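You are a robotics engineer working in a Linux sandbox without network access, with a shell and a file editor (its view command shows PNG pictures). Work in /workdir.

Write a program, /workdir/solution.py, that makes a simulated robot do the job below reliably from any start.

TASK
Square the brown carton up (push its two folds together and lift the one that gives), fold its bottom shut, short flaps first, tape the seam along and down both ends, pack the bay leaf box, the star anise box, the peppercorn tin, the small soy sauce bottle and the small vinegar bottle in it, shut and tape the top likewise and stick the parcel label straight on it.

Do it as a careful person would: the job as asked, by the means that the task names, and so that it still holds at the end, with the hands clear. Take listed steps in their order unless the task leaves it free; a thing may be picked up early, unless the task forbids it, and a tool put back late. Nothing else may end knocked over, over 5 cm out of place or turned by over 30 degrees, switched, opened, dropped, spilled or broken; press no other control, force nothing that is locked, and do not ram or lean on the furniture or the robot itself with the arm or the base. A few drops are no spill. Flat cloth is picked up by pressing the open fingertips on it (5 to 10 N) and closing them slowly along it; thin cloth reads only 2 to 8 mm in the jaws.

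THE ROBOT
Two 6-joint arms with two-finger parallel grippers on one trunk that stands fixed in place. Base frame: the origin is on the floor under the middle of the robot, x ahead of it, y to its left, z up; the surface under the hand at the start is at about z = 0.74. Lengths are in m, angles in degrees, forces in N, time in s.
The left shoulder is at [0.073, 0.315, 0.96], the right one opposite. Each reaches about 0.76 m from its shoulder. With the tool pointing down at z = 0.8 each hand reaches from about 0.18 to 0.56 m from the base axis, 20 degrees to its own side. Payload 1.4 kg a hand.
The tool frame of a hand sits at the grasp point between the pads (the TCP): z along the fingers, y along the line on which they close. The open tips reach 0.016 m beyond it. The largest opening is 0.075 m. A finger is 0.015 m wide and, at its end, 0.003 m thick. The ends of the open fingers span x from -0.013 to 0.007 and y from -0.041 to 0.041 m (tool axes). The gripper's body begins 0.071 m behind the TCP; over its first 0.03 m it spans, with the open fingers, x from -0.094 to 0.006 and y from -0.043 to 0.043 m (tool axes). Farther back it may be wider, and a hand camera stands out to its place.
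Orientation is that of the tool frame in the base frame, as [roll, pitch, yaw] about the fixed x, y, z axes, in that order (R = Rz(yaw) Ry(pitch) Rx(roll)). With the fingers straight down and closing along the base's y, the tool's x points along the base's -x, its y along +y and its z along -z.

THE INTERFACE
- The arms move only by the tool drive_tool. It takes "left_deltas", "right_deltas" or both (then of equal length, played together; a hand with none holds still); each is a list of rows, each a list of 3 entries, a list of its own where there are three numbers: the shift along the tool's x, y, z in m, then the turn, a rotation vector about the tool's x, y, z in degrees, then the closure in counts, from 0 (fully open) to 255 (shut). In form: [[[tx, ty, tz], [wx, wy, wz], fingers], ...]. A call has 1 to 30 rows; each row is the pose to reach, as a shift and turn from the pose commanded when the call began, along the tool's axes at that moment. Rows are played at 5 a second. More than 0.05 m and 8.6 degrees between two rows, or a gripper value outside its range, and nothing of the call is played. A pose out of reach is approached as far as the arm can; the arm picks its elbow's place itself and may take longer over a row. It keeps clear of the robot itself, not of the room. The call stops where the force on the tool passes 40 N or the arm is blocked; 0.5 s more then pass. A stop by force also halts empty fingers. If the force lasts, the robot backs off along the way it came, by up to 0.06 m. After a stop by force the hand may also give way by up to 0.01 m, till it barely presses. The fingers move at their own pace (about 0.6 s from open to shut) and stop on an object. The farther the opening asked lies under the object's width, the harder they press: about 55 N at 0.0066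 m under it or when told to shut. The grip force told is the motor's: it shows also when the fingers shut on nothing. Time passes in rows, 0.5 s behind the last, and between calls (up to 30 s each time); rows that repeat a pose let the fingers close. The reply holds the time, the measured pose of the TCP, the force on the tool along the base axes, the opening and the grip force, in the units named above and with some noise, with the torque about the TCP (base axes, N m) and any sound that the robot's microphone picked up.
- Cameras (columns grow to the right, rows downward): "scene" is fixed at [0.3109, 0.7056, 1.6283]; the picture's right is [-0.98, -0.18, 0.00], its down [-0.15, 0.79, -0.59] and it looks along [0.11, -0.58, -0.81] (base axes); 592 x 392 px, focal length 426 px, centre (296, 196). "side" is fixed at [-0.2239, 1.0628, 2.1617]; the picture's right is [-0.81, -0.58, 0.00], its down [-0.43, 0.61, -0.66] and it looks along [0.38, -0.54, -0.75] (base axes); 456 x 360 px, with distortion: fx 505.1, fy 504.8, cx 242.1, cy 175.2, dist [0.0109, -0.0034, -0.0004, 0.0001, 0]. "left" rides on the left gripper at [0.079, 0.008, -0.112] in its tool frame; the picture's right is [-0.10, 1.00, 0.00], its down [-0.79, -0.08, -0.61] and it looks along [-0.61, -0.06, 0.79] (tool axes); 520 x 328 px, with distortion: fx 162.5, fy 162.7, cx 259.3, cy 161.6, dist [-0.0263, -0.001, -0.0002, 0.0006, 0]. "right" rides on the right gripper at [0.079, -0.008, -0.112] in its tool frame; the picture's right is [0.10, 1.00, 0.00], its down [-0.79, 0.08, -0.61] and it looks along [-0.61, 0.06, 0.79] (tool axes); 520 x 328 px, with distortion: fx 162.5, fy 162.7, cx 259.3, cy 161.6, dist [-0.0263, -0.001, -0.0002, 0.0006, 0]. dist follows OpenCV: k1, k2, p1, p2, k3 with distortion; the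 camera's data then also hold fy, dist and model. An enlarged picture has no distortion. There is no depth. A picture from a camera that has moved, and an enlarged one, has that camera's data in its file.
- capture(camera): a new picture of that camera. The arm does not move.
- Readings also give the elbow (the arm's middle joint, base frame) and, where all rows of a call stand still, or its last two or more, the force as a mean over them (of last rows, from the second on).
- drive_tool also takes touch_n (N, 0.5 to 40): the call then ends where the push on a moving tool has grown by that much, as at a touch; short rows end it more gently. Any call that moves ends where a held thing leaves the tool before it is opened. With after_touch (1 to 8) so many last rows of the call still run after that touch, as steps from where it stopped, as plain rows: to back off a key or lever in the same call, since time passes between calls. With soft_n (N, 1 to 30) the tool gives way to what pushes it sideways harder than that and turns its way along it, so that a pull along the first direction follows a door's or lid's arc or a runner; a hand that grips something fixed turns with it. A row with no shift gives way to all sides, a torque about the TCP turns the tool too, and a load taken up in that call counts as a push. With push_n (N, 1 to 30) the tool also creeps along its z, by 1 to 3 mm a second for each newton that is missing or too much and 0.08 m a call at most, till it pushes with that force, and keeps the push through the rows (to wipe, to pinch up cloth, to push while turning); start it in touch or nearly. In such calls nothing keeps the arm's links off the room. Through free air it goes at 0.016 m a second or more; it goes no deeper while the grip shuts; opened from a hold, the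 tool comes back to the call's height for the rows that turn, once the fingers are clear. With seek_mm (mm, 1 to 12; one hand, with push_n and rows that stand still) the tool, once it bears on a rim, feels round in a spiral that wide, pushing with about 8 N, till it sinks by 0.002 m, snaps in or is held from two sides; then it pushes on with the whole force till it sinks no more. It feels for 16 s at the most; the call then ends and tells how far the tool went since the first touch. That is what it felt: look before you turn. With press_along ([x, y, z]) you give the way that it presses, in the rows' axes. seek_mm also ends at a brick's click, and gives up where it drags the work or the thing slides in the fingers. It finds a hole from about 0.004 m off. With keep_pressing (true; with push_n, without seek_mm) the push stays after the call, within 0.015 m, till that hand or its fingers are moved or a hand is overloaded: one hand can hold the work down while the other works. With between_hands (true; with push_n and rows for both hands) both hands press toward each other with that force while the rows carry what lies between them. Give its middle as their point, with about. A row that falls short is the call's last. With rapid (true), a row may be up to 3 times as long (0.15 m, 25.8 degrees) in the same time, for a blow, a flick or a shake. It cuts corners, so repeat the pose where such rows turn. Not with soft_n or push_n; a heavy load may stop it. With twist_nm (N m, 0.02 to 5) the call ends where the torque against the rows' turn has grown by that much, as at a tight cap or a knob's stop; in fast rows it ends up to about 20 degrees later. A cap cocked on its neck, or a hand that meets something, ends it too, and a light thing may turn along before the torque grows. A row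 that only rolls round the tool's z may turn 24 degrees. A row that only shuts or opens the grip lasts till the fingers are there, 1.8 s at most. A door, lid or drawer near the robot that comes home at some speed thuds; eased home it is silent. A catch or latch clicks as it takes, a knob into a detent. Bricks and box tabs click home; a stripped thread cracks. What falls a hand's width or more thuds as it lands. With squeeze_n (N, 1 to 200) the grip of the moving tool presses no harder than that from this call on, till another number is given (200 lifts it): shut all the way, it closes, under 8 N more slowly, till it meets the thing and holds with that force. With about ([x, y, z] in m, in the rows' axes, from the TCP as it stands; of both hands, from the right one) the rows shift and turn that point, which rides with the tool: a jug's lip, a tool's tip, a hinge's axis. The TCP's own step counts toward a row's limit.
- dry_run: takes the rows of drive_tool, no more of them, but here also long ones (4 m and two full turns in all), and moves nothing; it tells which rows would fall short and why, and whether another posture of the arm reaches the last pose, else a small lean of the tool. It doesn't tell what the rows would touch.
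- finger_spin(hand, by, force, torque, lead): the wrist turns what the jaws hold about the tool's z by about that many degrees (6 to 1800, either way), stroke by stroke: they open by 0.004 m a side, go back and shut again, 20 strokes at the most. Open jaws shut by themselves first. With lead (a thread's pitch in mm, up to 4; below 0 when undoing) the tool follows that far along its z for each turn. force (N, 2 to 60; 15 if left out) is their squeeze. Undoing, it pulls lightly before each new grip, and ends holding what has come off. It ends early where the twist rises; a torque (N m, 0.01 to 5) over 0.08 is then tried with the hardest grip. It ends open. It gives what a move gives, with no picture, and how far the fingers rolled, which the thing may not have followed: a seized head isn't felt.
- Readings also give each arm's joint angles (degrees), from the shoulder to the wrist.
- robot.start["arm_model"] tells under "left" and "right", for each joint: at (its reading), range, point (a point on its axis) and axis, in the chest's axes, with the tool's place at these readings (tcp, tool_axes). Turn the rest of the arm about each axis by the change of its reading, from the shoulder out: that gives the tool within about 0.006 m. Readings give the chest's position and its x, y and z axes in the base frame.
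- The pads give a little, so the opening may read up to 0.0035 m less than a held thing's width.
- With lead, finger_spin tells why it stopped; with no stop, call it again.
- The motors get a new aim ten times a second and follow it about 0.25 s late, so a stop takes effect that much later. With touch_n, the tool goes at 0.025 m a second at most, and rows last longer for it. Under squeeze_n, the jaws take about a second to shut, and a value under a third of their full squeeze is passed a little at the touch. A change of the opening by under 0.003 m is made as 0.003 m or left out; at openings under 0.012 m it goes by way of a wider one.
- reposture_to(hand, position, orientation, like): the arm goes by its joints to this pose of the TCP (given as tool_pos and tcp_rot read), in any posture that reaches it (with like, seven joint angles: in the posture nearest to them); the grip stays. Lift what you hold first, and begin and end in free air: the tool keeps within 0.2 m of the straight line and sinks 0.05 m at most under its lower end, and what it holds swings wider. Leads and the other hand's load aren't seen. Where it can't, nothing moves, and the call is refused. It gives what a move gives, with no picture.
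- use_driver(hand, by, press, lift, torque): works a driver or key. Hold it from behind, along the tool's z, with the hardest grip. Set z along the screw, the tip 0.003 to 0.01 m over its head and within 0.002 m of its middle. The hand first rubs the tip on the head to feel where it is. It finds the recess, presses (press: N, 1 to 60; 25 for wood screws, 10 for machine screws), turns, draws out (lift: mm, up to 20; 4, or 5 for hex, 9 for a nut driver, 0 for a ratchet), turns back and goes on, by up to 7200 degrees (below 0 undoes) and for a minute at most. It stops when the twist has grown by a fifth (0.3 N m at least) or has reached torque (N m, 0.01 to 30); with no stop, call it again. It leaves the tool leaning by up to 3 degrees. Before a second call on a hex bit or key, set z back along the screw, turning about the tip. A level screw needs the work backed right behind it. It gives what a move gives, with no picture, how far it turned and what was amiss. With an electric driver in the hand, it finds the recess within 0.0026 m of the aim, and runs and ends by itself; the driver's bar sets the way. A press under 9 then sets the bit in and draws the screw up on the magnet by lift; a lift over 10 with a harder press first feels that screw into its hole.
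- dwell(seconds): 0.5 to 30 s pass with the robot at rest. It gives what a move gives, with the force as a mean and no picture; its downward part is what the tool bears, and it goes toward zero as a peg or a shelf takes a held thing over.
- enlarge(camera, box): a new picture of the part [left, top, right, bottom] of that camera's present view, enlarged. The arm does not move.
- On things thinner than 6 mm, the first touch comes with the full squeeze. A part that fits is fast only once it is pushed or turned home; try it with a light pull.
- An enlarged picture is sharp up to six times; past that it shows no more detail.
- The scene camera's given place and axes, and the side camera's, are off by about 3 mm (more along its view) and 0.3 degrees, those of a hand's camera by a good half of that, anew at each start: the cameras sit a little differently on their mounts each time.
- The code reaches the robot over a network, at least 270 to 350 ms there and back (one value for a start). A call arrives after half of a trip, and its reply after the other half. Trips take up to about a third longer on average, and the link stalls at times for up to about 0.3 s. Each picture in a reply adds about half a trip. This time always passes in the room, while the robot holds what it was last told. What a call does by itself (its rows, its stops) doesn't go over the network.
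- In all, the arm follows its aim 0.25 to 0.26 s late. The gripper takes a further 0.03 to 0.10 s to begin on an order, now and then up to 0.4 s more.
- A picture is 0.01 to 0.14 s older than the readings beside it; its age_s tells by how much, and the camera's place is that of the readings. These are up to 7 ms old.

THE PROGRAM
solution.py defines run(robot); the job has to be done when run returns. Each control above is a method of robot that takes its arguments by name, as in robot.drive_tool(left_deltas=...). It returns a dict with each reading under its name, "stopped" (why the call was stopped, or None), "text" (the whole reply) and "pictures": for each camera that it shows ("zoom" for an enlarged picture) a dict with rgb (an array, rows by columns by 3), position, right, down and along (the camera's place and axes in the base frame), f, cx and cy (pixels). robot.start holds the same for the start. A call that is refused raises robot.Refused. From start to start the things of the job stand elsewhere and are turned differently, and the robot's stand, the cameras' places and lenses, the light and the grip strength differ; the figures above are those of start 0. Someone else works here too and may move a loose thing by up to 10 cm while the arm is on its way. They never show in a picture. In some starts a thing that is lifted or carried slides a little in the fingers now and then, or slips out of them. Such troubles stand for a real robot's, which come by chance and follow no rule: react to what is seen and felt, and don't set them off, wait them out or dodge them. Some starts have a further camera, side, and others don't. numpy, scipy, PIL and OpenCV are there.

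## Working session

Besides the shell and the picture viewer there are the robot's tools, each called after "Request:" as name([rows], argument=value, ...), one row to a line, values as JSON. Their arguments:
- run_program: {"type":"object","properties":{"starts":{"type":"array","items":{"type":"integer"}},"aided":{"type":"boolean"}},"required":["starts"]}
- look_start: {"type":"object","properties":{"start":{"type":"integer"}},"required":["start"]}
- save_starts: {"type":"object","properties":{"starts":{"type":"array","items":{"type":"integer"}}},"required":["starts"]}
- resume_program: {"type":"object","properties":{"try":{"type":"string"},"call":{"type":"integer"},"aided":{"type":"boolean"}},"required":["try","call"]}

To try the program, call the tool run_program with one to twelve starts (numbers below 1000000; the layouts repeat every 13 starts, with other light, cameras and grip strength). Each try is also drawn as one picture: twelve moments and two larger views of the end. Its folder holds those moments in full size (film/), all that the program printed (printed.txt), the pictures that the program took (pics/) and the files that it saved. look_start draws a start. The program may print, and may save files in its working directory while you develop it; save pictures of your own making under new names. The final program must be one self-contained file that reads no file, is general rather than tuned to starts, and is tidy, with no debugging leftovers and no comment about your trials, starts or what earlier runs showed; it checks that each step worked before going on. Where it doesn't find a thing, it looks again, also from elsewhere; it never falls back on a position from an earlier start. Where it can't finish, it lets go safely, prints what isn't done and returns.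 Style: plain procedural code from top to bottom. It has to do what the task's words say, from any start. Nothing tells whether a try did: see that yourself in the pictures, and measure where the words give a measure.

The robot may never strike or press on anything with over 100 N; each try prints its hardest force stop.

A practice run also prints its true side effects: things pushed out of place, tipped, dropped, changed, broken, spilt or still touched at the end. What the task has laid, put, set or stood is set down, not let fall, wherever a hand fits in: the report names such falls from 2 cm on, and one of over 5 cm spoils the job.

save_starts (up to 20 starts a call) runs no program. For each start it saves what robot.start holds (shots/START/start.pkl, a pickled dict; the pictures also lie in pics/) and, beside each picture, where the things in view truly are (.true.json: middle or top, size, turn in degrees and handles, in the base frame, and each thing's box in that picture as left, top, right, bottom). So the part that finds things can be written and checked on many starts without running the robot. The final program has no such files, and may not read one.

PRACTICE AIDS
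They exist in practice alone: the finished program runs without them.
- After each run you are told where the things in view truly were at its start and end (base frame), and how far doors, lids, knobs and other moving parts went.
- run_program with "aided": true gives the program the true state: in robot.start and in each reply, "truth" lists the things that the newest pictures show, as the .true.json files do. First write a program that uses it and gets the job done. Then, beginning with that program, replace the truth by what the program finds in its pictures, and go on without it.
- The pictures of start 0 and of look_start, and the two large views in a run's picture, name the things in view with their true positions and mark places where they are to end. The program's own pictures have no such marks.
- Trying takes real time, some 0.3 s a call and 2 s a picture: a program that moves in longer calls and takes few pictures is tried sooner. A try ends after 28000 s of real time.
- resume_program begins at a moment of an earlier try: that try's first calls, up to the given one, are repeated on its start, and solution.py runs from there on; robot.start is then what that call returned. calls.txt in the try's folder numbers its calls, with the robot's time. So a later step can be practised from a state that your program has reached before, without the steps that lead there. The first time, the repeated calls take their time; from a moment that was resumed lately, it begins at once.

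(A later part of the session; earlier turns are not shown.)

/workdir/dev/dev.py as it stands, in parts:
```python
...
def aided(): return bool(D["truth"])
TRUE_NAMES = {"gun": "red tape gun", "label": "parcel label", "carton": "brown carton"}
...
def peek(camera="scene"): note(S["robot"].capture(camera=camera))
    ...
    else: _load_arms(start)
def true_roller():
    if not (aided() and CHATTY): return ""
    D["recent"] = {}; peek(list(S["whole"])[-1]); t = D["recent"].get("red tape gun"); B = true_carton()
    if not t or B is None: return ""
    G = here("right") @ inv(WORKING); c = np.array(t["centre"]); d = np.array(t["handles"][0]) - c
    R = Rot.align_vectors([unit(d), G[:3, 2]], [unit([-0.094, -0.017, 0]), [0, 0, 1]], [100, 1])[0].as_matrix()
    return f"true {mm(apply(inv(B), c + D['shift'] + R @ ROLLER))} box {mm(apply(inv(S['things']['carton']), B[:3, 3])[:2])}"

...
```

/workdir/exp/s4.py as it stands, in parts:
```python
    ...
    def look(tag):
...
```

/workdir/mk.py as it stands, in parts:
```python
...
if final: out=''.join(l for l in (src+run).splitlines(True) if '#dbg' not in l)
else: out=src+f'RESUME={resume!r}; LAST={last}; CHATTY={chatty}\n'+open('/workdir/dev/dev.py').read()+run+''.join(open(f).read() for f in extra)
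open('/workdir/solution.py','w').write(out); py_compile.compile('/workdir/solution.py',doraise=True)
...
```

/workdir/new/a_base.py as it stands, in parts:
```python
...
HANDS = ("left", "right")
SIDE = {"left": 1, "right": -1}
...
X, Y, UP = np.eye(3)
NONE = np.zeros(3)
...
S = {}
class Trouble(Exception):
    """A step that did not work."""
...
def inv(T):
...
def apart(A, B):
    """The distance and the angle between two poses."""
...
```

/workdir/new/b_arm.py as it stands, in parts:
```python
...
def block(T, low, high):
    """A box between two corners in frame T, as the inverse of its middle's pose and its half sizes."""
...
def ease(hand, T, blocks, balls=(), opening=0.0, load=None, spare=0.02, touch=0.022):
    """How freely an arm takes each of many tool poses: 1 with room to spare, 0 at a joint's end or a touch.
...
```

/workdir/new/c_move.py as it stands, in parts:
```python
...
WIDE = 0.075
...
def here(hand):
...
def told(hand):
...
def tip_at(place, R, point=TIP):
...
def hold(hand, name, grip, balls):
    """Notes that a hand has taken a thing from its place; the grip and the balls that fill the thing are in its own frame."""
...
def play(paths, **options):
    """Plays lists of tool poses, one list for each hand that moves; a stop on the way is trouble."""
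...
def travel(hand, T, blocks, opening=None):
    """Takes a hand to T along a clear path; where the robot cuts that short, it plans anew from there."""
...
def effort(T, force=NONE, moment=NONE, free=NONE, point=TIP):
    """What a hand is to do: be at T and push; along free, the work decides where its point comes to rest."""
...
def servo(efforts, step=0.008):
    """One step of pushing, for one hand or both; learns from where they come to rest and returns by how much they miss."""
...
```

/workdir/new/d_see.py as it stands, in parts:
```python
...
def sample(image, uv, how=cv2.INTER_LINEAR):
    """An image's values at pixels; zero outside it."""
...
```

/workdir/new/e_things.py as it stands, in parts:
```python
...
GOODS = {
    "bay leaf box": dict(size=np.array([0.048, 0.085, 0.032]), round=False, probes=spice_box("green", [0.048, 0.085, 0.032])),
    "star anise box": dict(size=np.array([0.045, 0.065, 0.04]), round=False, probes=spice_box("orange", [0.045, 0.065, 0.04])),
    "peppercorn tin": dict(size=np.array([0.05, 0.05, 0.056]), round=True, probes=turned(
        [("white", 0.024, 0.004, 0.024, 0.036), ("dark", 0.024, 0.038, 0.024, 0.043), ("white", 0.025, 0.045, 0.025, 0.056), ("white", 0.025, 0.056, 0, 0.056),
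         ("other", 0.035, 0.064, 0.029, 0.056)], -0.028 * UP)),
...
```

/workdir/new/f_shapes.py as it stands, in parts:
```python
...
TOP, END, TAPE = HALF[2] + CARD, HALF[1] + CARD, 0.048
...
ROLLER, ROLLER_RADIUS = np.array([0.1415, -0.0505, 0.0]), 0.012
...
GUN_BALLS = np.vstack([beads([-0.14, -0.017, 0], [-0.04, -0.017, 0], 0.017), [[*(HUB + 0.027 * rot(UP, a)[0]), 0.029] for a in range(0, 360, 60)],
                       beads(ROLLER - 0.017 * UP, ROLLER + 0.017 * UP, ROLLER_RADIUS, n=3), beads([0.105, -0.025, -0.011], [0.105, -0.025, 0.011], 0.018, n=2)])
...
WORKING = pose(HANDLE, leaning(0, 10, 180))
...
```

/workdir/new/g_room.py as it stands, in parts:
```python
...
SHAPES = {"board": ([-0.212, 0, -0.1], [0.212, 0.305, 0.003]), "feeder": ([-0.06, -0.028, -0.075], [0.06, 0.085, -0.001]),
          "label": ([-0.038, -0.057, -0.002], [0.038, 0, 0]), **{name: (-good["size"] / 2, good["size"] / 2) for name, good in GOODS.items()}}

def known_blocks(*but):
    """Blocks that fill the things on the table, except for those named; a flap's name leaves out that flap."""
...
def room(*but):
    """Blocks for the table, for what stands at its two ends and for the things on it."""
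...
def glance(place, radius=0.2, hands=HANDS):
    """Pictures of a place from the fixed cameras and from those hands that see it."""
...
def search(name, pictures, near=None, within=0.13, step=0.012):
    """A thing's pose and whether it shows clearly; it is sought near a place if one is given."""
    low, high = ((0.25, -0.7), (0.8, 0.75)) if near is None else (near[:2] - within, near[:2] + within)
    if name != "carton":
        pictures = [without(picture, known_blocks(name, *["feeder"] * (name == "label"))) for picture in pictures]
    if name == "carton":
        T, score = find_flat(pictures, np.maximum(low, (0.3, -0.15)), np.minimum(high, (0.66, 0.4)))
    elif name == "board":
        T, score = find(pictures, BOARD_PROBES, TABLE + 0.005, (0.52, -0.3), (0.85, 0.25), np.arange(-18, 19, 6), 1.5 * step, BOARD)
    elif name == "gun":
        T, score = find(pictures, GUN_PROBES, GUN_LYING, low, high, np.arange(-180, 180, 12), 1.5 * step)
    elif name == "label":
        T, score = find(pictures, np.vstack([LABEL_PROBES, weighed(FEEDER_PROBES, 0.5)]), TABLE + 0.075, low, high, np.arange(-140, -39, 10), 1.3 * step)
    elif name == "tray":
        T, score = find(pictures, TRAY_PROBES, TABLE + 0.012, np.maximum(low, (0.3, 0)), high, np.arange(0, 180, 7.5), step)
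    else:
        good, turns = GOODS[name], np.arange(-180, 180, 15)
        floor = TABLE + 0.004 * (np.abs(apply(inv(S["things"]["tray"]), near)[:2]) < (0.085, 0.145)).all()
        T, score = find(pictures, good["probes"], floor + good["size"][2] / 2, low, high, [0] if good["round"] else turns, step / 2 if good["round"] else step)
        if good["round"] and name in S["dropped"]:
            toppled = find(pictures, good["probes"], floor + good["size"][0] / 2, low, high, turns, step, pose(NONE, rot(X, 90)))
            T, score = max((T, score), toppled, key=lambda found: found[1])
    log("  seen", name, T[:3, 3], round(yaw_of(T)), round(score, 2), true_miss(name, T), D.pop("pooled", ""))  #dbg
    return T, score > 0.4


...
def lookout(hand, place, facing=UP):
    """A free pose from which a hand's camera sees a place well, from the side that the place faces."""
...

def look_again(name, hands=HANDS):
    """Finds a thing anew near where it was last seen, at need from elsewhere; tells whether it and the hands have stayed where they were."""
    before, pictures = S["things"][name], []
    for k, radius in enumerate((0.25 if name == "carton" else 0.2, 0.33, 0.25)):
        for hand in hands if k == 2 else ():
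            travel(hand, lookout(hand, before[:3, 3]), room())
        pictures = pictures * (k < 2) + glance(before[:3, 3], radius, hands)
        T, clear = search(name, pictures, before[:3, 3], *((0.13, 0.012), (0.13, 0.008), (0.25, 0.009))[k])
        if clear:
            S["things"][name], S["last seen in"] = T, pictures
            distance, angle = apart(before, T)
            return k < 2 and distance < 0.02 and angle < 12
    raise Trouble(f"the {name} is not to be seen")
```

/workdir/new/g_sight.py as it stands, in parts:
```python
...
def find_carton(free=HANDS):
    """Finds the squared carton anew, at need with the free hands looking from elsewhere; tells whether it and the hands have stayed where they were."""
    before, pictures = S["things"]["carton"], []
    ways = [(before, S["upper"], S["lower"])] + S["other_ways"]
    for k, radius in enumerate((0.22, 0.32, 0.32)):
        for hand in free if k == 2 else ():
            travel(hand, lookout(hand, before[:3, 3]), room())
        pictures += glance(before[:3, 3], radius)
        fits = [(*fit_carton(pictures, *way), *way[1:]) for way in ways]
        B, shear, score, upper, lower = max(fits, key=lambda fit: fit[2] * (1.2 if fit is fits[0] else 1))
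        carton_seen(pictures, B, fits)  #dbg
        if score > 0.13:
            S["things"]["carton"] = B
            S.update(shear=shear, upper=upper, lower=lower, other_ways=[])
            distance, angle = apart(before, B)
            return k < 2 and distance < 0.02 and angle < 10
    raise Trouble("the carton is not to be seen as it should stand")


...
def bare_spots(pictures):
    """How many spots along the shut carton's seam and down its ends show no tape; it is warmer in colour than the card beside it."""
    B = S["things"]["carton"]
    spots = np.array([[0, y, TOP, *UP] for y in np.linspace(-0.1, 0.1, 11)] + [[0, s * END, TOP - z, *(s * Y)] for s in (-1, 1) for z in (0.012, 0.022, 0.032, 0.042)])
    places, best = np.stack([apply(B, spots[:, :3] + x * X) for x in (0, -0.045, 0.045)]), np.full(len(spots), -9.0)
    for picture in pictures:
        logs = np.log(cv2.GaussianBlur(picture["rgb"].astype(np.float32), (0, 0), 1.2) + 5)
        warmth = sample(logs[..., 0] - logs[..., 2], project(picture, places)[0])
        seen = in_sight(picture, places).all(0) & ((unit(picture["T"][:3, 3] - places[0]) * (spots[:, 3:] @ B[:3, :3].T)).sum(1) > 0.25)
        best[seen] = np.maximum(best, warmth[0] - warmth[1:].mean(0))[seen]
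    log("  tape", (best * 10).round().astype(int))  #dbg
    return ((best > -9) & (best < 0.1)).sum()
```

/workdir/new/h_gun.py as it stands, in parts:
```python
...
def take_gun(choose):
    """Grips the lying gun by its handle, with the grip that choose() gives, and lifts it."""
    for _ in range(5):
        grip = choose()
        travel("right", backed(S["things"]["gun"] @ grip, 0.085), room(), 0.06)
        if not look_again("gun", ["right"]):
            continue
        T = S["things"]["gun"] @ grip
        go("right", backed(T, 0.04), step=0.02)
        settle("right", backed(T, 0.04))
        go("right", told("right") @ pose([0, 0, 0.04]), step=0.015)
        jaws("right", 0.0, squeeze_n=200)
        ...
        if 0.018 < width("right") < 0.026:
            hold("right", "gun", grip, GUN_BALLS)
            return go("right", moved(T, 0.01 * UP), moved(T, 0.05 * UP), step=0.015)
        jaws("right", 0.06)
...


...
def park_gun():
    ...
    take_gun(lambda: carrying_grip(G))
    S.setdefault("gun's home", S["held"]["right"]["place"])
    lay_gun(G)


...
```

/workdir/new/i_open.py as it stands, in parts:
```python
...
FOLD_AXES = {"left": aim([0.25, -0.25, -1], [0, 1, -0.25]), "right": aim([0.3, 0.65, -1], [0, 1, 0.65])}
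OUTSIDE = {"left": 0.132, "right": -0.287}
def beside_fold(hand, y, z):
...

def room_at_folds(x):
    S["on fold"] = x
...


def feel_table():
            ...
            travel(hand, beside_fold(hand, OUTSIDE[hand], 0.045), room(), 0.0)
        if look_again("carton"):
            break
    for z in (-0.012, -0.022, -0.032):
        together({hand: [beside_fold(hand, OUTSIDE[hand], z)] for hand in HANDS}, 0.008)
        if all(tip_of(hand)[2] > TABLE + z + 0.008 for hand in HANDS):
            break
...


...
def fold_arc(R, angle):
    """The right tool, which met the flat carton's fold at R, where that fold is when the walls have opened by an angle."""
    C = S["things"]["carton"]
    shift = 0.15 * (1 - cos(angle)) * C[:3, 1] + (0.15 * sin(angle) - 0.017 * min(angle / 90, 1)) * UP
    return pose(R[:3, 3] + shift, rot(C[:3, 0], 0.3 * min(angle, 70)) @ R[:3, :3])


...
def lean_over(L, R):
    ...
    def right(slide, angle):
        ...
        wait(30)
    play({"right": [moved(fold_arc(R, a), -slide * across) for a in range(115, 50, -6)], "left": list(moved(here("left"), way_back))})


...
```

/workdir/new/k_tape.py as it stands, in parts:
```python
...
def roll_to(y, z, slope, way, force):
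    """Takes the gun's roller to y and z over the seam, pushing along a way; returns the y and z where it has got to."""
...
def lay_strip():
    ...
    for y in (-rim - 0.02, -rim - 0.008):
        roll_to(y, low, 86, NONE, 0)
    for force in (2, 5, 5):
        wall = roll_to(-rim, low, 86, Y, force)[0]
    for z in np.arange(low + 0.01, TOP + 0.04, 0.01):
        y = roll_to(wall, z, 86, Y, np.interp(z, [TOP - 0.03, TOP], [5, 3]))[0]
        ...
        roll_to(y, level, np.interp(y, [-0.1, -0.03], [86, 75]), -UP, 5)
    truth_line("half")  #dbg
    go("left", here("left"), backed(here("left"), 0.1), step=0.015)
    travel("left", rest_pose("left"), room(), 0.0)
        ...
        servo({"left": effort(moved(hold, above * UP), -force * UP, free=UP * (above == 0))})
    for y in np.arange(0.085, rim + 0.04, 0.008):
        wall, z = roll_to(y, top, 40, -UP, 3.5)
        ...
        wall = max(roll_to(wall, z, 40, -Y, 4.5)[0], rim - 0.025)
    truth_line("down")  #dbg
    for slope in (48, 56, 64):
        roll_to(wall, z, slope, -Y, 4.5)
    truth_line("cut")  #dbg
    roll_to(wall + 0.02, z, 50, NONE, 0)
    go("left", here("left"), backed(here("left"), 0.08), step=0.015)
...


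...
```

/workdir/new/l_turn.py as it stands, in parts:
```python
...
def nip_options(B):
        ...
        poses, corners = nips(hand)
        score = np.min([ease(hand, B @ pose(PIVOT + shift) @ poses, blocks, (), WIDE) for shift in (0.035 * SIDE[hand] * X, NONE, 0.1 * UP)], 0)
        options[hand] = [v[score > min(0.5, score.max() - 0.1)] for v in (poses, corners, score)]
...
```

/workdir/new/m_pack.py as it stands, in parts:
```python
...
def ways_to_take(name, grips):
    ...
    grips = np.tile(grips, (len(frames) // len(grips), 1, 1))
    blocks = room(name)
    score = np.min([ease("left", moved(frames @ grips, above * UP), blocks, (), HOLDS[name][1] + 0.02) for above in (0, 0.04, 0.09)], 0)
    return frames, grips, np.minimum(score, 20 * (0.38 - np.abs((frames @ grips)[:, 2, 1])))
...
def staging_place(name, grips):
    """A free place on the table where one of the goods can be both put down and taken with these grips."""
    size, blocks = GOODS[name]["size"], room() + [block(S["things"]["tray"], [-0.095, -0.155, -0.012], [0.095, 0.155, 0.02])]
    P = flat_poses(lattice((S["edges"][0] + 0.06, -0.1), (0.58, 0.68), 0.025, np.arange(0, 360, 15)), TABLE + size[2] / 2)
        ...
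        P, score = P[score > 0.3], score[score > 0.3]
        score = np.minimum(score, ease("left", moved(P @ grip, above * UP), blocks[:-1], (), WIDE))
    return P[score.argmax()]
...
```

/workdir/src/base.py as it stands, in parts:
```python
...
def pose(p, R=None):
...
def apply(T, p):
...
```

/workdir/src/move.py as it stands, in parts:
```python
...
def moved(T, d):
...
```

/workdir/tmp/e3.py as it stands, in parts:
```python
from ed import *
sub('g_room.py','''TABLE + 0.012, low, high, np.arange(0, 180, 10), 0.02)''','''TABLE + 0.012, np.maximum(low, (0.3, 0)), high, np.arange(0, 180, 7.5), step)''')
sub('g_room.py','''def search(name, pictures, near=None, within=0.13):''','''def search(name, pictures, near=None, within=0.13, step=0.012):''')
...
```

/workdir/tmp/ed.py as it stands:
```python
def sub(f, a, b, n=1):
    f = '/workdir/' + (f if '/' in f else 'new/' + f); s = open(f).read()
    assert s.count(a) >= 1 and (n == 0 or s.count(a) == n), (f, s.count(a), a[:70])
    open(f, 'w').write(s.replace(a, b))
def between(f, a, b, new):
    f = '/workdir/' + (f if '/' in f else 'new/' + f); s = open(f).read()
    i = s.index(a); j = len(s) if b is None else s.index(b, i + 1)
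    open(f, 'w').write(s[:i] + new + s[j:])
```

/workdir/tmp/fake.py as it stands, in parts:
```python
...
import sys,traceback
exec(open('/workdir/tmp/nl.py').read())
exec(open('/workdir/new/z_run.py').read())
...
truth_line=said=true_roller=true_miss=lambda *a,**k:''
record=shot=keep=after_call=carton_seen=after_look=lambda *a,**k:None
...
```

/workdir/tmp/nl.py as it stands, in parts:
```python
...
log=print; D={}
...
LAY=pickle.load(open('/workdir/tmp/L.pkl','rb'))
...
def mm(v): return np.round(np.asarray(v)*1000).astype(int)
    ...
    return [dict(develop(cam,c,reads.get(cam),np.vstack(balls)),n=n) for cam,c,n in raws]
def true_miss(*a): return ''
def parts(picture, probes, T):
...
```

```bash
cd /workdir/tmp; cat > e4.py <<'E'
from ed import *
# tape check
sub('g_sight.py','it is warmer in colour than','it is redder than')
sub('g_sight.py','''    places, best = np.stack([apply(B, spots[:, :3] + x * X) for x in (0, -0.045, 0.045)]), np.full(len(spots), -9.0)''','''    places = np.stack([apply(B, spots[:, :3] + x * X) for x in (-0.008, 0, 0.008, -0.047, -0.037, 0.037, 0.047)])
    best = np.full(len(spots), -9.0)''')
sub('g_sight.py','warmth = sample(logs[..., 0] - logs[..., 2],','red = sample(logs[..., 0] - logs[..., 1],')
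sub('g_sight.py','warmth[0] - warmth[1:].mean(0))','red[:3].mean(0) - red[3:].mean(0))')
sub('g_sight.py','(best * 10).round()','(np.maximum(best, -0.99) * 100).round()')
sub('g_sight.py','(best < 0.1)','(best < 0.05)')
# coming back from lookouts
between('g_room.py','def look_again(',None,'''def look_out(hands, place):
    """Sends some hands to where they see a place well; returns where they came from."""
    stations = {hand: told(hand) for hand in reversed(list(hands))}
    for hand in hands:
        travel(hand, lookout(hand, place), room())
    return stations


def has_stayed(name, T, stations):
    """Notes a thing's new pose and tells whether it is about the old one; if so, hands that went to look return to their stations."""
    distance, angle = apart(S["things"][name], T)
    S["things"][name], stayed = T, distance < 0.02 and angle < 11
    for hand in stations if stayed else ():
        travel(hand, stations[hand], room())
    return stayed


def look_again(name, hands=HANDS):
    """Finds a thing anew near where it was last seen, at need from elsewhere; tells whether it has stayed there."""
    place, pictures = S["things"][name][:3, 3], []
    for k, (radius, within, step) in enumerate(((0.25 if name == "carton" else 0.2, 0.13, 0.012), (0.33, 0.13, 0.008), (0.3, 0.25, 0.009))):
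        stations = look_out(hands if k == 2 else (), place)
        pictures = pictures * (k < 2) + glance(place, radius, hands)
        T, clear = search(name, pictures, place, within, step)
        if clear:
            S["last seen in"] = pictures
            return has_stayed(name, T, stations)
    raise Trouble(f"the {name} is not to be seen")


''')
sub('g_sight.py','tells whether it and the hands have stayed where they were.','tells whether it has stayed where it was.')
sub('g_sight.py','''        for hand in free if k == 2 else ():
            travel(hand, lookout(hand, before[:3, 3]), room())
''','''        stations = look_out(free if k == 2 else (), before[:3, 3])
''')
sub('g_sight.py','''            S["things"]["carton"] = B
            S.update(shear=shear, upper=upper, lower=lower, other_ways=[])
            distance, angle = apart(before, B)
            return k < 2 and distance < 0.02 and angle < 10
''','''            S.update(shear=shear, upper=upper, lower=lower, other_ways=[])
            return has_stayed("carton", B, stations)
''')
sub('i_open.py','''        if look_again("carton"):
            break
    for z in''','''        if look_again("carton"):
            break
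    else:
        raise Trouble("the carton does not lie still")
    for z in''')
# the gun's home
sub('h_gun.py','''            hold("right", "gun", grip, GUN_BALLS)
''','''            S.setdefault("gun's home", S["things"]["gun"])
            hold("right", "gun", grip, GUN_BALLS)
''')
sub('h_gun.py','''    S.setdefault("gun's home", S["held"]["right"]["place"])
''','')
# release after leaning
sub('i_open.py','0.017 * min(angle / 90, 1))','0.017 * angle / 90)')
sub('i_open.py','''    play({"right": [moved(fold_arc(R, a), -slide * across) for a in range(115, 50, -6)], "left": list(moved(here("left"), way_back))})''',
'''    play({"right": [moved(here("right"), s * (0.08 * UP - 0.1 * across)) for s in np.linspace(0, 1, 12)], "left": list(moved(here("left"), way_back))})''')
# taping corners
between('k_tape.py','''    for z in np.arange(low + 0.01''','''    truth_line("half")''','''    for z in np.linspace(low, TOP - 0.002, 7)[1:]:
        roll_to(wall, z, 86, Y, np.interp(z, [TOP - 0.03, TOP], [5, 3]))
    for y, above, force in ((0, 0.016, 0), (0.012, 0.014, 0), (0.024, 0.01, 0), (0.024, 0, 2.5), (0.024, 0, 5)):
        roll_to(wall + y, level + above, 86, -UP * (force > 0), force)
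    record_gun("corner")  #dbg
    for y in np.linspace(wall + 0.024, 0.0, 7)[1:]:
        roll_to(y, level, np.interp(y, [-0.1, -0.03], [86, 75]), -UP, 5)
    record_gun("half")  #dbg
''')
between('k_tape.py','''    for y in np.arange(0.085, rim''','''    truth_line("down")''','''    for y in np.arange(0.085, END, 0.008):
        roll_to(y, top, 40, -UP, 3.5)
    for y, z in ((END + 0.004, top + 0.003), (rim + 0.02, top), (rim + 0.02, top - 0.024), (rim + 0.008, top - 0.024)):
        reached = roll_to(y, z, 40, NONE, 0)
    if reached[1] > top - 0.012:
        raise Trouble("the tape gun does not get over the carton's edge")
    wall = roll_to(rim, z, 40, -Y, 2.5)[0]
    record_gun("edge")  #dbg
    for z in np.linspace(z, top - level + low, 6):
        wall = max(roll_to(wall, z, 40, -Y, 5.5)[0], rim - 0.025)
''')
sub('k_tape.py','''    truth_line("half")  #dbg
''','')
sub('k_tape.py','''    truth_line("down")  #dbg
''','')
sub('k_tape.py','''    truth_line("cut")  #dbg
''','')
sub('k_tape.py','''        roll_to(y, low, 86, NONE, 0)
''','''        roll_to(y, low, 86, NONE, 0)
    record_gun("start")  #dbg
''')
# dev
sub('dev/dev.py','''def true_roller():
    if not (aided() and CHATTY): return ""
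    D["recent"] = {}; peek(list(S["whole"])[-1]); t =''','''def true_roller(look=True):
    if look and not (aided() and CHATTY): return ""
    if look: D["recent"] = {}; peek(list(S["whole"])[-1])
    t =''')
open('/workdir/dev/dev.py','a').write('''def record_gun(tag):
    if not aided(): return
    D["recent"] = {}; G = here("right") @ inv(WORKING); P = [look(c, G[:3, 3], 0.2) for c in S["whole"]] + [look(h) for h in HANDS]
    log("  gun at", tag, mm(apply(inv(S["things"]["carton"]) @ G, ROLLER)), true_roller(False)); D["n"] += 1
    pickle.dump(dict(tag=tag, pictures=P, truth=D["recent"], shift=D["shift"], right=here("right"), B=S["things"]["carton"], wood=S["wood"]), open(f"gun{D['n']:02d}.pkl", "wb"))
def search_seen(name, pictures, T, score):
    t = D["truth"].get(TRUE_NAMES.get(name, name))
    if "edges" in S and (score < 0.5 or t and np.linalg.norm(T[:2, 3] - t["centre"][:2] - D["shift"][:2]) > 0.01): record(name, pictures)
''')
sub('g_room.py','''    return T, score > 0.4''','''    search_seen(name, pictures, T, score)  #dbg
    return T, score > 0.4''')
sub('tmp/nl.py','def true_miss(*a)','def search_seen(*a): pass\ndef true_miss(*a)')
E
python3 e4.py; cd ..; sed -n '/^def lay_strip/,/^def tape_seam/p' new/k_tape.py; cat tmp/fake.py | head -70; df -h /workdir | tail -1
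```

```text
def lay_strip():
    """Lays one strip of tape up the carton's right end, along the seam and down its left end."""
    take_gun(working_grip)
    press_roof()
    B, low, rim, level = S["things"]["carton"], TOP - TAPE_DOWN, END + ROLLER_RADIUS, TOP + ROLLER_RADIUS
    travel("right", B @ rolling(*GUN_WAY[0]) @ WORKING, room())
    for y in (-rim - 0.02, -rim - 0.008):
        roll_to(y, low, 86, NONE, 0)
    record_gun("start")  #dbg
    for force in (2, 5, 5):
        wall = roll_to(-rim, low, 86, Y, force)[0]
    for z in np.linspace(low, TOP - 0.002, 7)[1:]:
        roll_to(wall, z, 86, Y, np.interp(z, [TOP - 0.03, TOP], [5, 3]))
    for y, above, force in ((0, 0.016, 0), (0.012, 0.014, 0), (0.024, 0.01, 0), (0.024, 0, 2.5), (0.024, 0, 5)):
        roll_to(wall + y, level + above, 86, -UP * (force > 0), force)
    record_gun("corner")  #dbg
    for y in np.linspace(wall + 0.024, 0.0, 7)[1:]:
        roll_to(y, level, np.interp(y, [-0.1, -0.03], [86, 75]), -UP, 5)
    record_gun("half")  #dbg
    go("left", here("left"), backed(here("left"), 0.1), step=0.015)
    travel("left", rest_pose("left"), room(), 0.0)
    for y in np.linspace(0.0, 0.07, 5)[1:]:
        top = roll_to(y, level, np.interp(y, [0, 0.07], [75, 40]), -UP, 5)[1]
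    hold = B @ steadying(B)[0]
    travel("left", moved(hold, 0.04 * UP), room())
    for above, force in ((0.015, 0), (0, 6), (0, 16)):
        servo({"left": effort(moved(hold, above * UP), -force * UP, free=UP * (above == 0))})
    for y in np.arange(0.085, END, 0.008):
        roll_to(y, top, 40, -UP, 3.5)
    for y, z in ((END + 0.004, top + 0.003), (rim + 0.02, top), (rim + 0.02, top - 0.024), (rim + 0.008, top - 0.024)):
        reached = roll_to(y, z, 40, NONE, 0)
    if reached[1] > top - 0.012:
        raise Trouble("the tape gun does not get over the carton's edge")
    wall = roll_to(rim, z, 40, -Y, 2.5)[0]
    record_gun("edge")  #dbg
    for z in np.linspace(z, top - level + low, 6):
        wall = max(roll_to(wall, z, 40, -Y, 5.5)[0], rim - 0.025)
    for slope in (48, 56, 64):
        roll_to(wall, z, slope, -Y, 4.5)
    roll_to(wall + 0.02, z, 50, NONE, 0)
    go("left", here("left"), backed(here("left"), 0.08), step=0.015)
    rest("left")
    go("right", B @ rolling(wall + 0.03, TOP + 0.07, 50) @ WORKING, step=0.015)
    lay_gun(S["held"]["right"]["place"])


def tape_seam():
"""Kinematic run of the whole program: fake.py [-v] layouts..."""
import sys,traceback
exec(open('/workdir/tmp/nl.py').read())
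exec(open('/workdir/new/z_run.py').read())
EDGES=pickle.load(open('/workdir/tmp/edges.pkl','rb'))
FROM,UPTO=next((map(int,a.split(':')) for a in sys.argv if ':' in a),(0,99)); os.makedirs('/workdir/tmp/fk',exist_ok=True); sys.stdout.reconfigure(line_buffering=True)
V='-v' in sys.argv; LOG=[]; D={'recent':{}}
def failed(*a): return True
def log(*a):
    s=" ".join(" ".join(str(x) for x in a).split()).replace("[ ","[")
    if V or s.startswith(('place','parking','stand-up','nip room','end grip','take','staging','label grip','dab','travel','carry','over','end place')): LOG.append(s)
truth_line=said=true_roller=true_miss=lambda *a,**k:''
record=shot=keep=after_call=carton_seen=after_look=lambda *a,**k:None
pushing=lambda hand,T,*a:T
glance=lambda *a,**k:[]
bare_spots=lambda *a:0
solve_flaws=lambda *a:1
def fit_carton(p,before,u,l): return before,0.0,0.3
def search(name,*a,**k): return S['things'][name],True
def label_on(T,least=0.25): return None if least>0.4 else T
def goods_inside(*a): return True
def break_fold(ground,height,force):
    together({"left":[beside_fold("left",0.116,0.002)],"right":[beside_fold("right",-0.255,0.011)]},0.008); return "open",here('left'),here('right')
_roll=roll_to
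def roll_to(y,z,slope,way,force):
    rim=END+ROLLER_RADIUS
    if way[2]<0 and y>rim: y,z=rim,z-0.01
    if way[1]>0 and z>TOP+0.012: y+=0.015
    return _roll(y,z,slope,way,force)
class Fake:
    Refused=KeyError
    def __init__(s,n):
        s.start=dict(pickle.load(open(f'/workdir/shots/{n}/start.pkl','rb')),pictures=0); s.r=dict(s.start,stopped=None,text='',time_s=0); s.calls=0; s.worst={}
        s.T={h:pose(s.r[h+'_tool_pos'],Rot.from_euler('xyz',s.r[h+'_tcp_rot'],degrees=True).as_matrix()) for h in HANDS}
    def dwell(s,seconds): s.r['time_s']+=seconds+0.35; s.calls+=1; return dict(s.r)
    def drive_tool(s,**k):
        st=[f.name for f in traceback.extract_stack()]; who=[x for x in st if x not in ('drive_tool','play','go','together','servo','settle','jaws','<lambda>','keep_heights','nip')]; who='/'.join(who[-2:] if who[-1] in('travel','pinch','let_flaps_go') else who[-1:])
        P={}
        for h in HANDS:
            rows=k.get(h+'_deltas')
            if not rows: continue
            P[h]=np.array([s.T[h]@pose(r[0],Rot.from_rotvec(r[1],degrees=True).as_matrix()) for r in rows]); s.T[h]=P[h][-1]; n=len(rows)
            s.r[h+'_tool_pos']=s.T[h][:3,3]; s.r[h+'_tcp_rot']=Rot.from_matrix(s.T[h][:3,:3]).as_euler('xyz',degrees=True)
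            w=WIDE*(1-rows[-1][2]/255)
            if 'squeeze_n' in k and w==0:
                f=sys._getframe()
                while f.f_code.co_name not in('take_gun','take_good','pinch','stand_up','take_label'): f=f.f_back
                w={'take_gun':0.0217,'take_label':0}.get(f.f_code.co_name,0.0028) if f.f_code.co_name!='take_good' else HOLDS[f.f_locals['name']][1]
            elif w==0 and 'travel' not in st[-3:] or w==0 and S['load'][h] is not None: w=s.r[h+'_grip_width']
            s.r[h+'_grip_width']=w
        if 'edges' in S:
            but=['carton']*('travel' not in st)+['gun']*('take_gun' in st or 'lay_gun' in st)+['label']*('take_label' in st)
            f=sys._getframe()
            while f:
                if f.f_code.co_name in('take_good','put_good'): but.append(f.f_locals['name'])
                f=f.f_back
            if 'put_good' in st and 'entry' not in st: but+=list(GOODS) if S['upper'] and np.linalg.norm(s.T['left'][:2,3]-S['things']['carton'][:2,3])<0.12 else []
            bl=room(*but)[1:]
            for h,T in P.items():
                w=s.r[h+'_grip_width']; o=OTHER[h]
                for i in range(0,len(T),2) if o in P else [None]:
                    TT=T if i is None else T[i:i+1]; balls=outline(o,s.T[o] if i is None else P[o][i])
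                    e=ease(h,TT,bl,balls,w,None,0.02,0.0); j=e.argmin()
                    if e[j]<s.worst.get(who,(0.3,))[0]: s.worst[who]=(round(float(e[j]),2),h,f'{j if i is None else i}/{len(T)}',why(h,TT[j],bl,balls,w).replace('  ',' '))
        s.r['time_s']+=0.2*n+0.85; s.calls+=1; return dict(s.r)
def fake_survey(n):
    TH=lay_things(n); TH['feeder']=TH['label']; S['things'].update(TH); S.update(edges=EDGES[n],upper=None,lower=None,survey=(0,0),whole={})
    t=LAY[n].get('goods tray'); g=[TH[k] for k in GOODS if k in TH]
    S['things']['tray']=placed(*t['centre'][:2],0.752,t['yaw']) if t else placed(*np.mean([x[:2,3] for x in g],0),0.752,yaw_of(g[0]))
    for h in HANDS: travel(h,rest_pose(h),[block(pose(),[0.2,-1,0.6],[1.2,1,0.85])])
/dev/vda        252G  6.0G   76G   8% /
```

```bash
cd /workdir; sed -i 's/^record=shot=keep=/record_gun=record=shot=keep=/' tmp/fake.py; cat >> dev/dev.py <<'E'
_open_cameras = open_cameras
def open_cameras():
    _open_cameras()
    if aided() and round(S["robot"].start["left_tool_pos"][0] * 1e4) % 2 and "side" in S["whole"]:
        del S["whole"]["side"], S["stands"]["side"]; log("  NO SIDE")
E
timeout 500 python3 tmp/fake.py 10 2>&1 | cut -c1-170 | tail -30; ./mk.py -q
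```

```text
== layout 10 
 2 t=165 n=24 cpu=1 
     ! feel_table -0.4 left 0/1 q=[ 11. 42. 114.  7. 79. 14.] room=61 block6:-8@[ -8 31 -86] block7:-6@[ 85  0 -119] block9:71@[ -8 31 -86]
     ! break_fold -0.06 left 0/8 q=[ 12. 41. 114.  9. 79. 15.] room=61 block7:-1@[ 85  0 -119] block6:-1@[ -8 31 -86] block9:73@[ -8 31 -86]
```

```bash
cd /workdir; sed -n '70,200p' tmp/fake.py; python3 - <<'E'
import pickle,numpy as np
L=pickle.load(open('/workdir/tmp/L.pkl','rb'))
for k,v in L[10].items():
    if 'centre' in v and 'flap' not in k: print(k,np.round(v['centre'],3),v.get('yaw'))
E
```

```text
    for h in HANDS: travel(h,rest_pose(h),[block(pose(),[0.2,-1,0.6],[1.2,1,0.85])])
if __name__=='__main__':
  for n in [int(a) for a in sys.argv[1:] if a.isdigit()]:
    S.clear(); R=Fake(n); begin(R); print('== layout',n,[k for k in GOODS if k not in LAY[n]] or '')
    for i,(what,step) in enumerate(STEPS):
        if i<FROM: continue
        if i==FROM>0: st,R=pickle.load(open(f'/workdir/tmp/fk/{n}_{i}.pkl','rb')); S.update(st,robot=R,adrift={})
        if i>UPTO: break
        pickle.dump(({k:v for k,v in S.items() if k!='robot'},R),open(f'/workdir/tmp/fk/{n}_{i}.pkl','wb'))
        LOG.clear(); R.worst={}; t0,c0,p0=R.r['time_s'],R.calls,time.process_time()
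        try: fake_survey(n) if i==0 else step()
        except Exception as e: print('  CRASH',i,repr(e),traceback.format_exc().split('\n')[-8:-2]); break
        finally:
            import re
            low=[l for l in LOG if V or l.startswith(('staging','travel')) or any(float(x)<0.45 for x in re.findall(r'(?:score |end place |room \[(?:np.float\d+\()?|\), np.float\d+\(|grip \w+ |stand-up.* |dab \w+ \d+ |label grip .*\] )(-?\d\.\d+)',l))]
            if low or R.worst or V: print(f' {i} t={R.r["time_s"]-t0:.0f} n={R.calls-c0} cpu={time.process_time()-p0:.0f}',' | '.join(low))
            for k,v in R.worst.items(): print('     !',k,*v)
brown carton [0.409 0.05  0.742] -90.0
bay leaf box [0.439 0.399 0.76 ] 177.0
star anise box [0.433 0.269 0.764] 177.0
peppercorn tin [0.349 0.233 0.772] 177.0
small soy sauce bottle [0.357 0.443 0.784] 177.0
small vinegar bottle [0.352 0.338 0.784] 177.0
parcel label [ 0.445 -0.462  0.815] -86.0
goods tray [0.394 0.336 0.746] 177.0
brown carton back wall [ 0.41  -0.1    0.751] None
brown carton right wall [ 0.41  -0.135  0.744] None
brown carton left wall [0.41  0.085 0.748] None
```

View /workdir/shots/10/pics/000_scene.png

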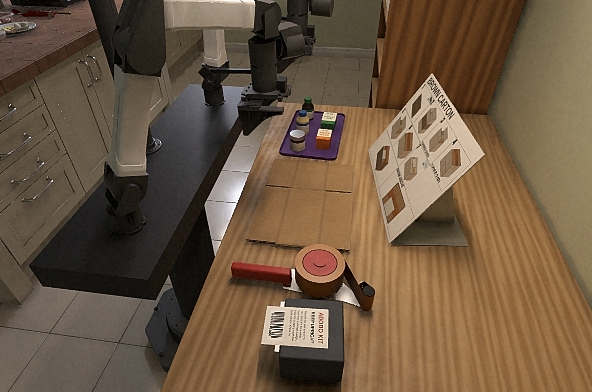

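```bash
cd /workdir/tmp; cat > e5.py <<'E'
from ed import *
sub('g_room.py','''"label": ([-0.038, -0.057, -0.002], [0.038, 0, 0]), **{''','''"label": ([-0.038, -0.057, -0.002], [0.038, 0, 0]), "tray": ([-0.094, -0.154, -0.012], [0.094, 0.154, 0]),
          **{''')
sub('g_room.py','known_blocks(name, *["feeder"] * (name == "label"))','known_blocks(name, "feeder" if name == "label" else "tray")')
sub('m_pack.py','''    blocks = room(name)
''','''    blocks = room(name, "tray")
''')
sub('m_pack.py','''room() + [block(S["things"]["tray"], [-0.095, -0.155, -0.012], [0.095, 0.155, 0.02])]''','room()')
sub('m_pack.py','blocks[:-1], (), WIDE','blocks, (), WIDE')
E
python3 e5.py; cat > t16.py <<'E'
import sys; sys.argv=['x']
src=open('fake.py').read().split("if __name__")[0]; exec(src)
for n in range(13):
    try: st,R=pickle.load(open(f'/workdir/tmp/fk/{n}_2.pkl','rb'))
    except Exception as e: print(n,e); continue
    S.clear(); S.update(st,robot=R,adrift={}); C=S['things']['carton']; out=[]
    g=[S['things'][k] for k in GOODS if k in S['things']]
    for s in (0,0.02,0.04,0.06):
        S['things']['carton']=C@pose([0,-s,0]); best=[]
        for x in (-0.02, 0.0, 0.02, 0.035, -0.035):
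            S['on fold']=x; best.append([ease(hand, beside_fold(hand, y, 0.0)[None], room("carton")[1:], spare=0.03, touch=0)[0] for hand, y in OUTSIDE.items()])
        out.append(np.round(max(best,key=min),2))
    print(n,'tray' if 'goods tray' in LAY[n] else '    ',len(g),*out)
E
python3 t16.py
```

```text
0      5 [1. 1.] [1. 1.] [1.   0.49] [ 1.   -0.03]
1 tray 5 [1. 1.] [1. 1.] [1.   0.76] [1.   0.09]
2 tray 5 [0.49 1.  ] [0.84 1.  ] [0.82 0.86] [1.  0.2]
3      5 [1. 1.] [1. 1.] [1.   0.59] [ 1.   -0.03]
4      5 [1. 1.] [1. 1.] [1.  0.8] [1.   0.16]
5      5 [1. 1.] [1. 1.] [1.   0.83] [1.   0.68]
6 tray 5 [1. 1.] [1. 1.] [1.   0.49] [ 1.   -0.12]
7 tray 5 [0.96 0.98] [1. 1.] [1.   0.97] [1.   0.33]
8      5 [1. 1.] [1. 1.] [1.   0.98] [1.   0.32]
9      5 [1. 1.] [1. 1.] [1.   0.57] [ 1.   -0.09]
10 tray 5 [-0.16  1.  ] [0.26 1.  ] [0.66 0.62] [0.91 0.06]
11 tray 5 [1. 1.] [1. 1.] [1.   0.83] [1.  0.2]
12 tray 5 [1. 1.] [1. 1.] [1. 1.] [1.   0.77]
```

```bash
cd /workdir/tmp; cat > e6.py <<'E'
from ed import *
between('i_open.py','def room_at_folds(','''    for z in (-0.012''','''def room_at_folds(shift, x):
    """The room that the hands have at the folds, at x along them, if the flat carton is shifted to the right."""
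    C, blocks = S["things"]["carton"], room("carton")[1:]
    return min(0.7, *[ease(hand, C @ tip_at([x, y - shift, 0], FOLD_AXES[hand])[None], blocks, spare=0.03, touch=0)[0] for hand, y in OUTSIDE.items()])


def draw_aside(shift):
    """Presses the right fingertips on the flat carton and draws it to the right."""
    S["on fold"] = 0.0
    travel("right", beside_fold("right", -0.19, 0.045), room(), 0.0)
    if look_again("carton"):
        C = S["things"]["carton"]
        for y, z, force in [(0, 0.02, 0), (0, 0.006, 3)] + [(y, 0.006, 6) for y in np.linspace(0, shift, 5)] + [(shift, 0.045, 0)]:
            miss = servo({"right": effort(beside_fold("right", -0.19 - y, z), -force * (UP + 0.4 * (y > 0) * C[:3, 1]), free=UP * (force > 0))})
            log("  draw", mm(y), force, mm(miss["right"]))  #dbg
        S["things"]["carton"] = C @ pose(-shift * Y)
        look_again("carton")


def come_to_folds():
    """Takes the shut fingertips to just over the table beside both folds; the carton is first drawn off things that stand too near."""
    options = list(itertools.product(np.arange(0, 0.11, 0.01), (-0.02, 0.0, 0.02, 0.035, -0.035)))
    for _ in range(6):
        shift, S["on fold"] = max(options, key=lambda option: room_at_folds(*option) - option[0] - 0.35 * (option[0] > 0))
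        log("  folds", shift, S["on fold"], round(room_at_folds(shift, S["on fold"]), 2))  #dbg
        if shift:
            draw_aside(shift)
            continue
        for hand in ("right", "left"):
            travel(hand, beside_fold(hand, OUTSIDE[hand], 0.045), room(), 0.0)
        if look_again("carton"):
            return
    raise Trouble("the hands do not get to the carton's folds")


def feel_table():
    """Rests the fingertips on the table beside both folds, and puts the arms' measure right by it; returns how high the tips read."""
    come_to_folds()
''')
sub('tmp/fake.py',"('place','parking'","('folds','place','parking'")
E
python3 e6.py; cd ..; (timeout 550 python3 tmp/fake.py 10 7 > tmp/f1.txt 2>&1 &) ; timeout 550 python3 tmp/fake.py 2 12 > tmp/f2.txt 2>&1; sleep 20; cut -c1-190 tmp/f1.txt tmp/f2.txt
```

```text
== layout 10 
 2 t=177 n=32 cpu=1 
     ! feel_table 0.2 left 0/1 q=[ 18. 41. 117.  5. 81. 21.] room=58 block8:4@[ -8 31 -86] block5:6@[ -4 11 -49] block7:26@[-44 31 -86]
     ! break_fold 0.26 left 0/8 q=[ 18. 40. 117.  6. 81. 21.] room=58 block8:5@[ -8 31 -86] block5:12@[-28 10 -41] block7:31@[-44 31 -86]
 7 t=191 n=104 cpu=10 
     ! take_good 0.07 left 3/4 q=[ -4. 38. 108. 28. 130. 81.] room=37 block5:1@[ 3 -38 14] block9:114@link13 block2:132@[ 85  0 -119]
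== layout 7 
 3 t=33 n=13 cpu=2 
     ! stand_up 0.29 right 0/6 q=[ 75. -19. 154. -4. 122. -43.] room=21 block14:6@[ -5 38 -62] block15:98@link0 ball20:271@[-76 38 -62]
 7 t=203 n=107 cpu=13 
     ! take_good 0.08 left 0/2 q=[ 9. 39. 107. 41. 130. 101.] room=17 block5:2@[ 3 26 14] block7:29@[-57 -34 -40] block6:75@[-28 -29 -8]
== layout 2 
 2 t=164 n=24 cpu=1 
     ! feel_table -0.33 left 0/1 q=[ 3. 48. 101. 16. 77.  7.] room=70 block5:-7@[-47  8 -29] block7:12@[-80 31 -86] block8:25@[ -8 31 -86]
     ! break_fold -0.01 left 0/8 q=[ 3. 47. 101. 17. 77.  7.] room=71 block5:-0@[-38  7 -19] block7:19@[-80 31 -86] block8:27@[ -8 31 -86]
 7 t=258 n=138 cpu=10 staging [378 450] | staging [378 325]
     ! take_good 0.07 left 0/2 q=[ -7. 67. 55. 23. 112. 28.] room=25 block5:1@[ 3 26 14] block6:21@[-57 34 -40] block10:67@link13
== layout 12 
 7 t=223 n=122 cpu=9 staging [332 500]
     ! take_good 0.07 left 3/4 q=[ -9. 43. 101.  8. 60. -43.] room=58 block5:1@[ 3 -38 14] block6:10@[-47 44 -29] block10:106@link13
```

```bash
cd /workdir; ./mk.py -q; free -m | head -2
```

```text
               total        used        free      shared  buff/cache   available
Mem:            3984         345        3336          13         530        3638
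```

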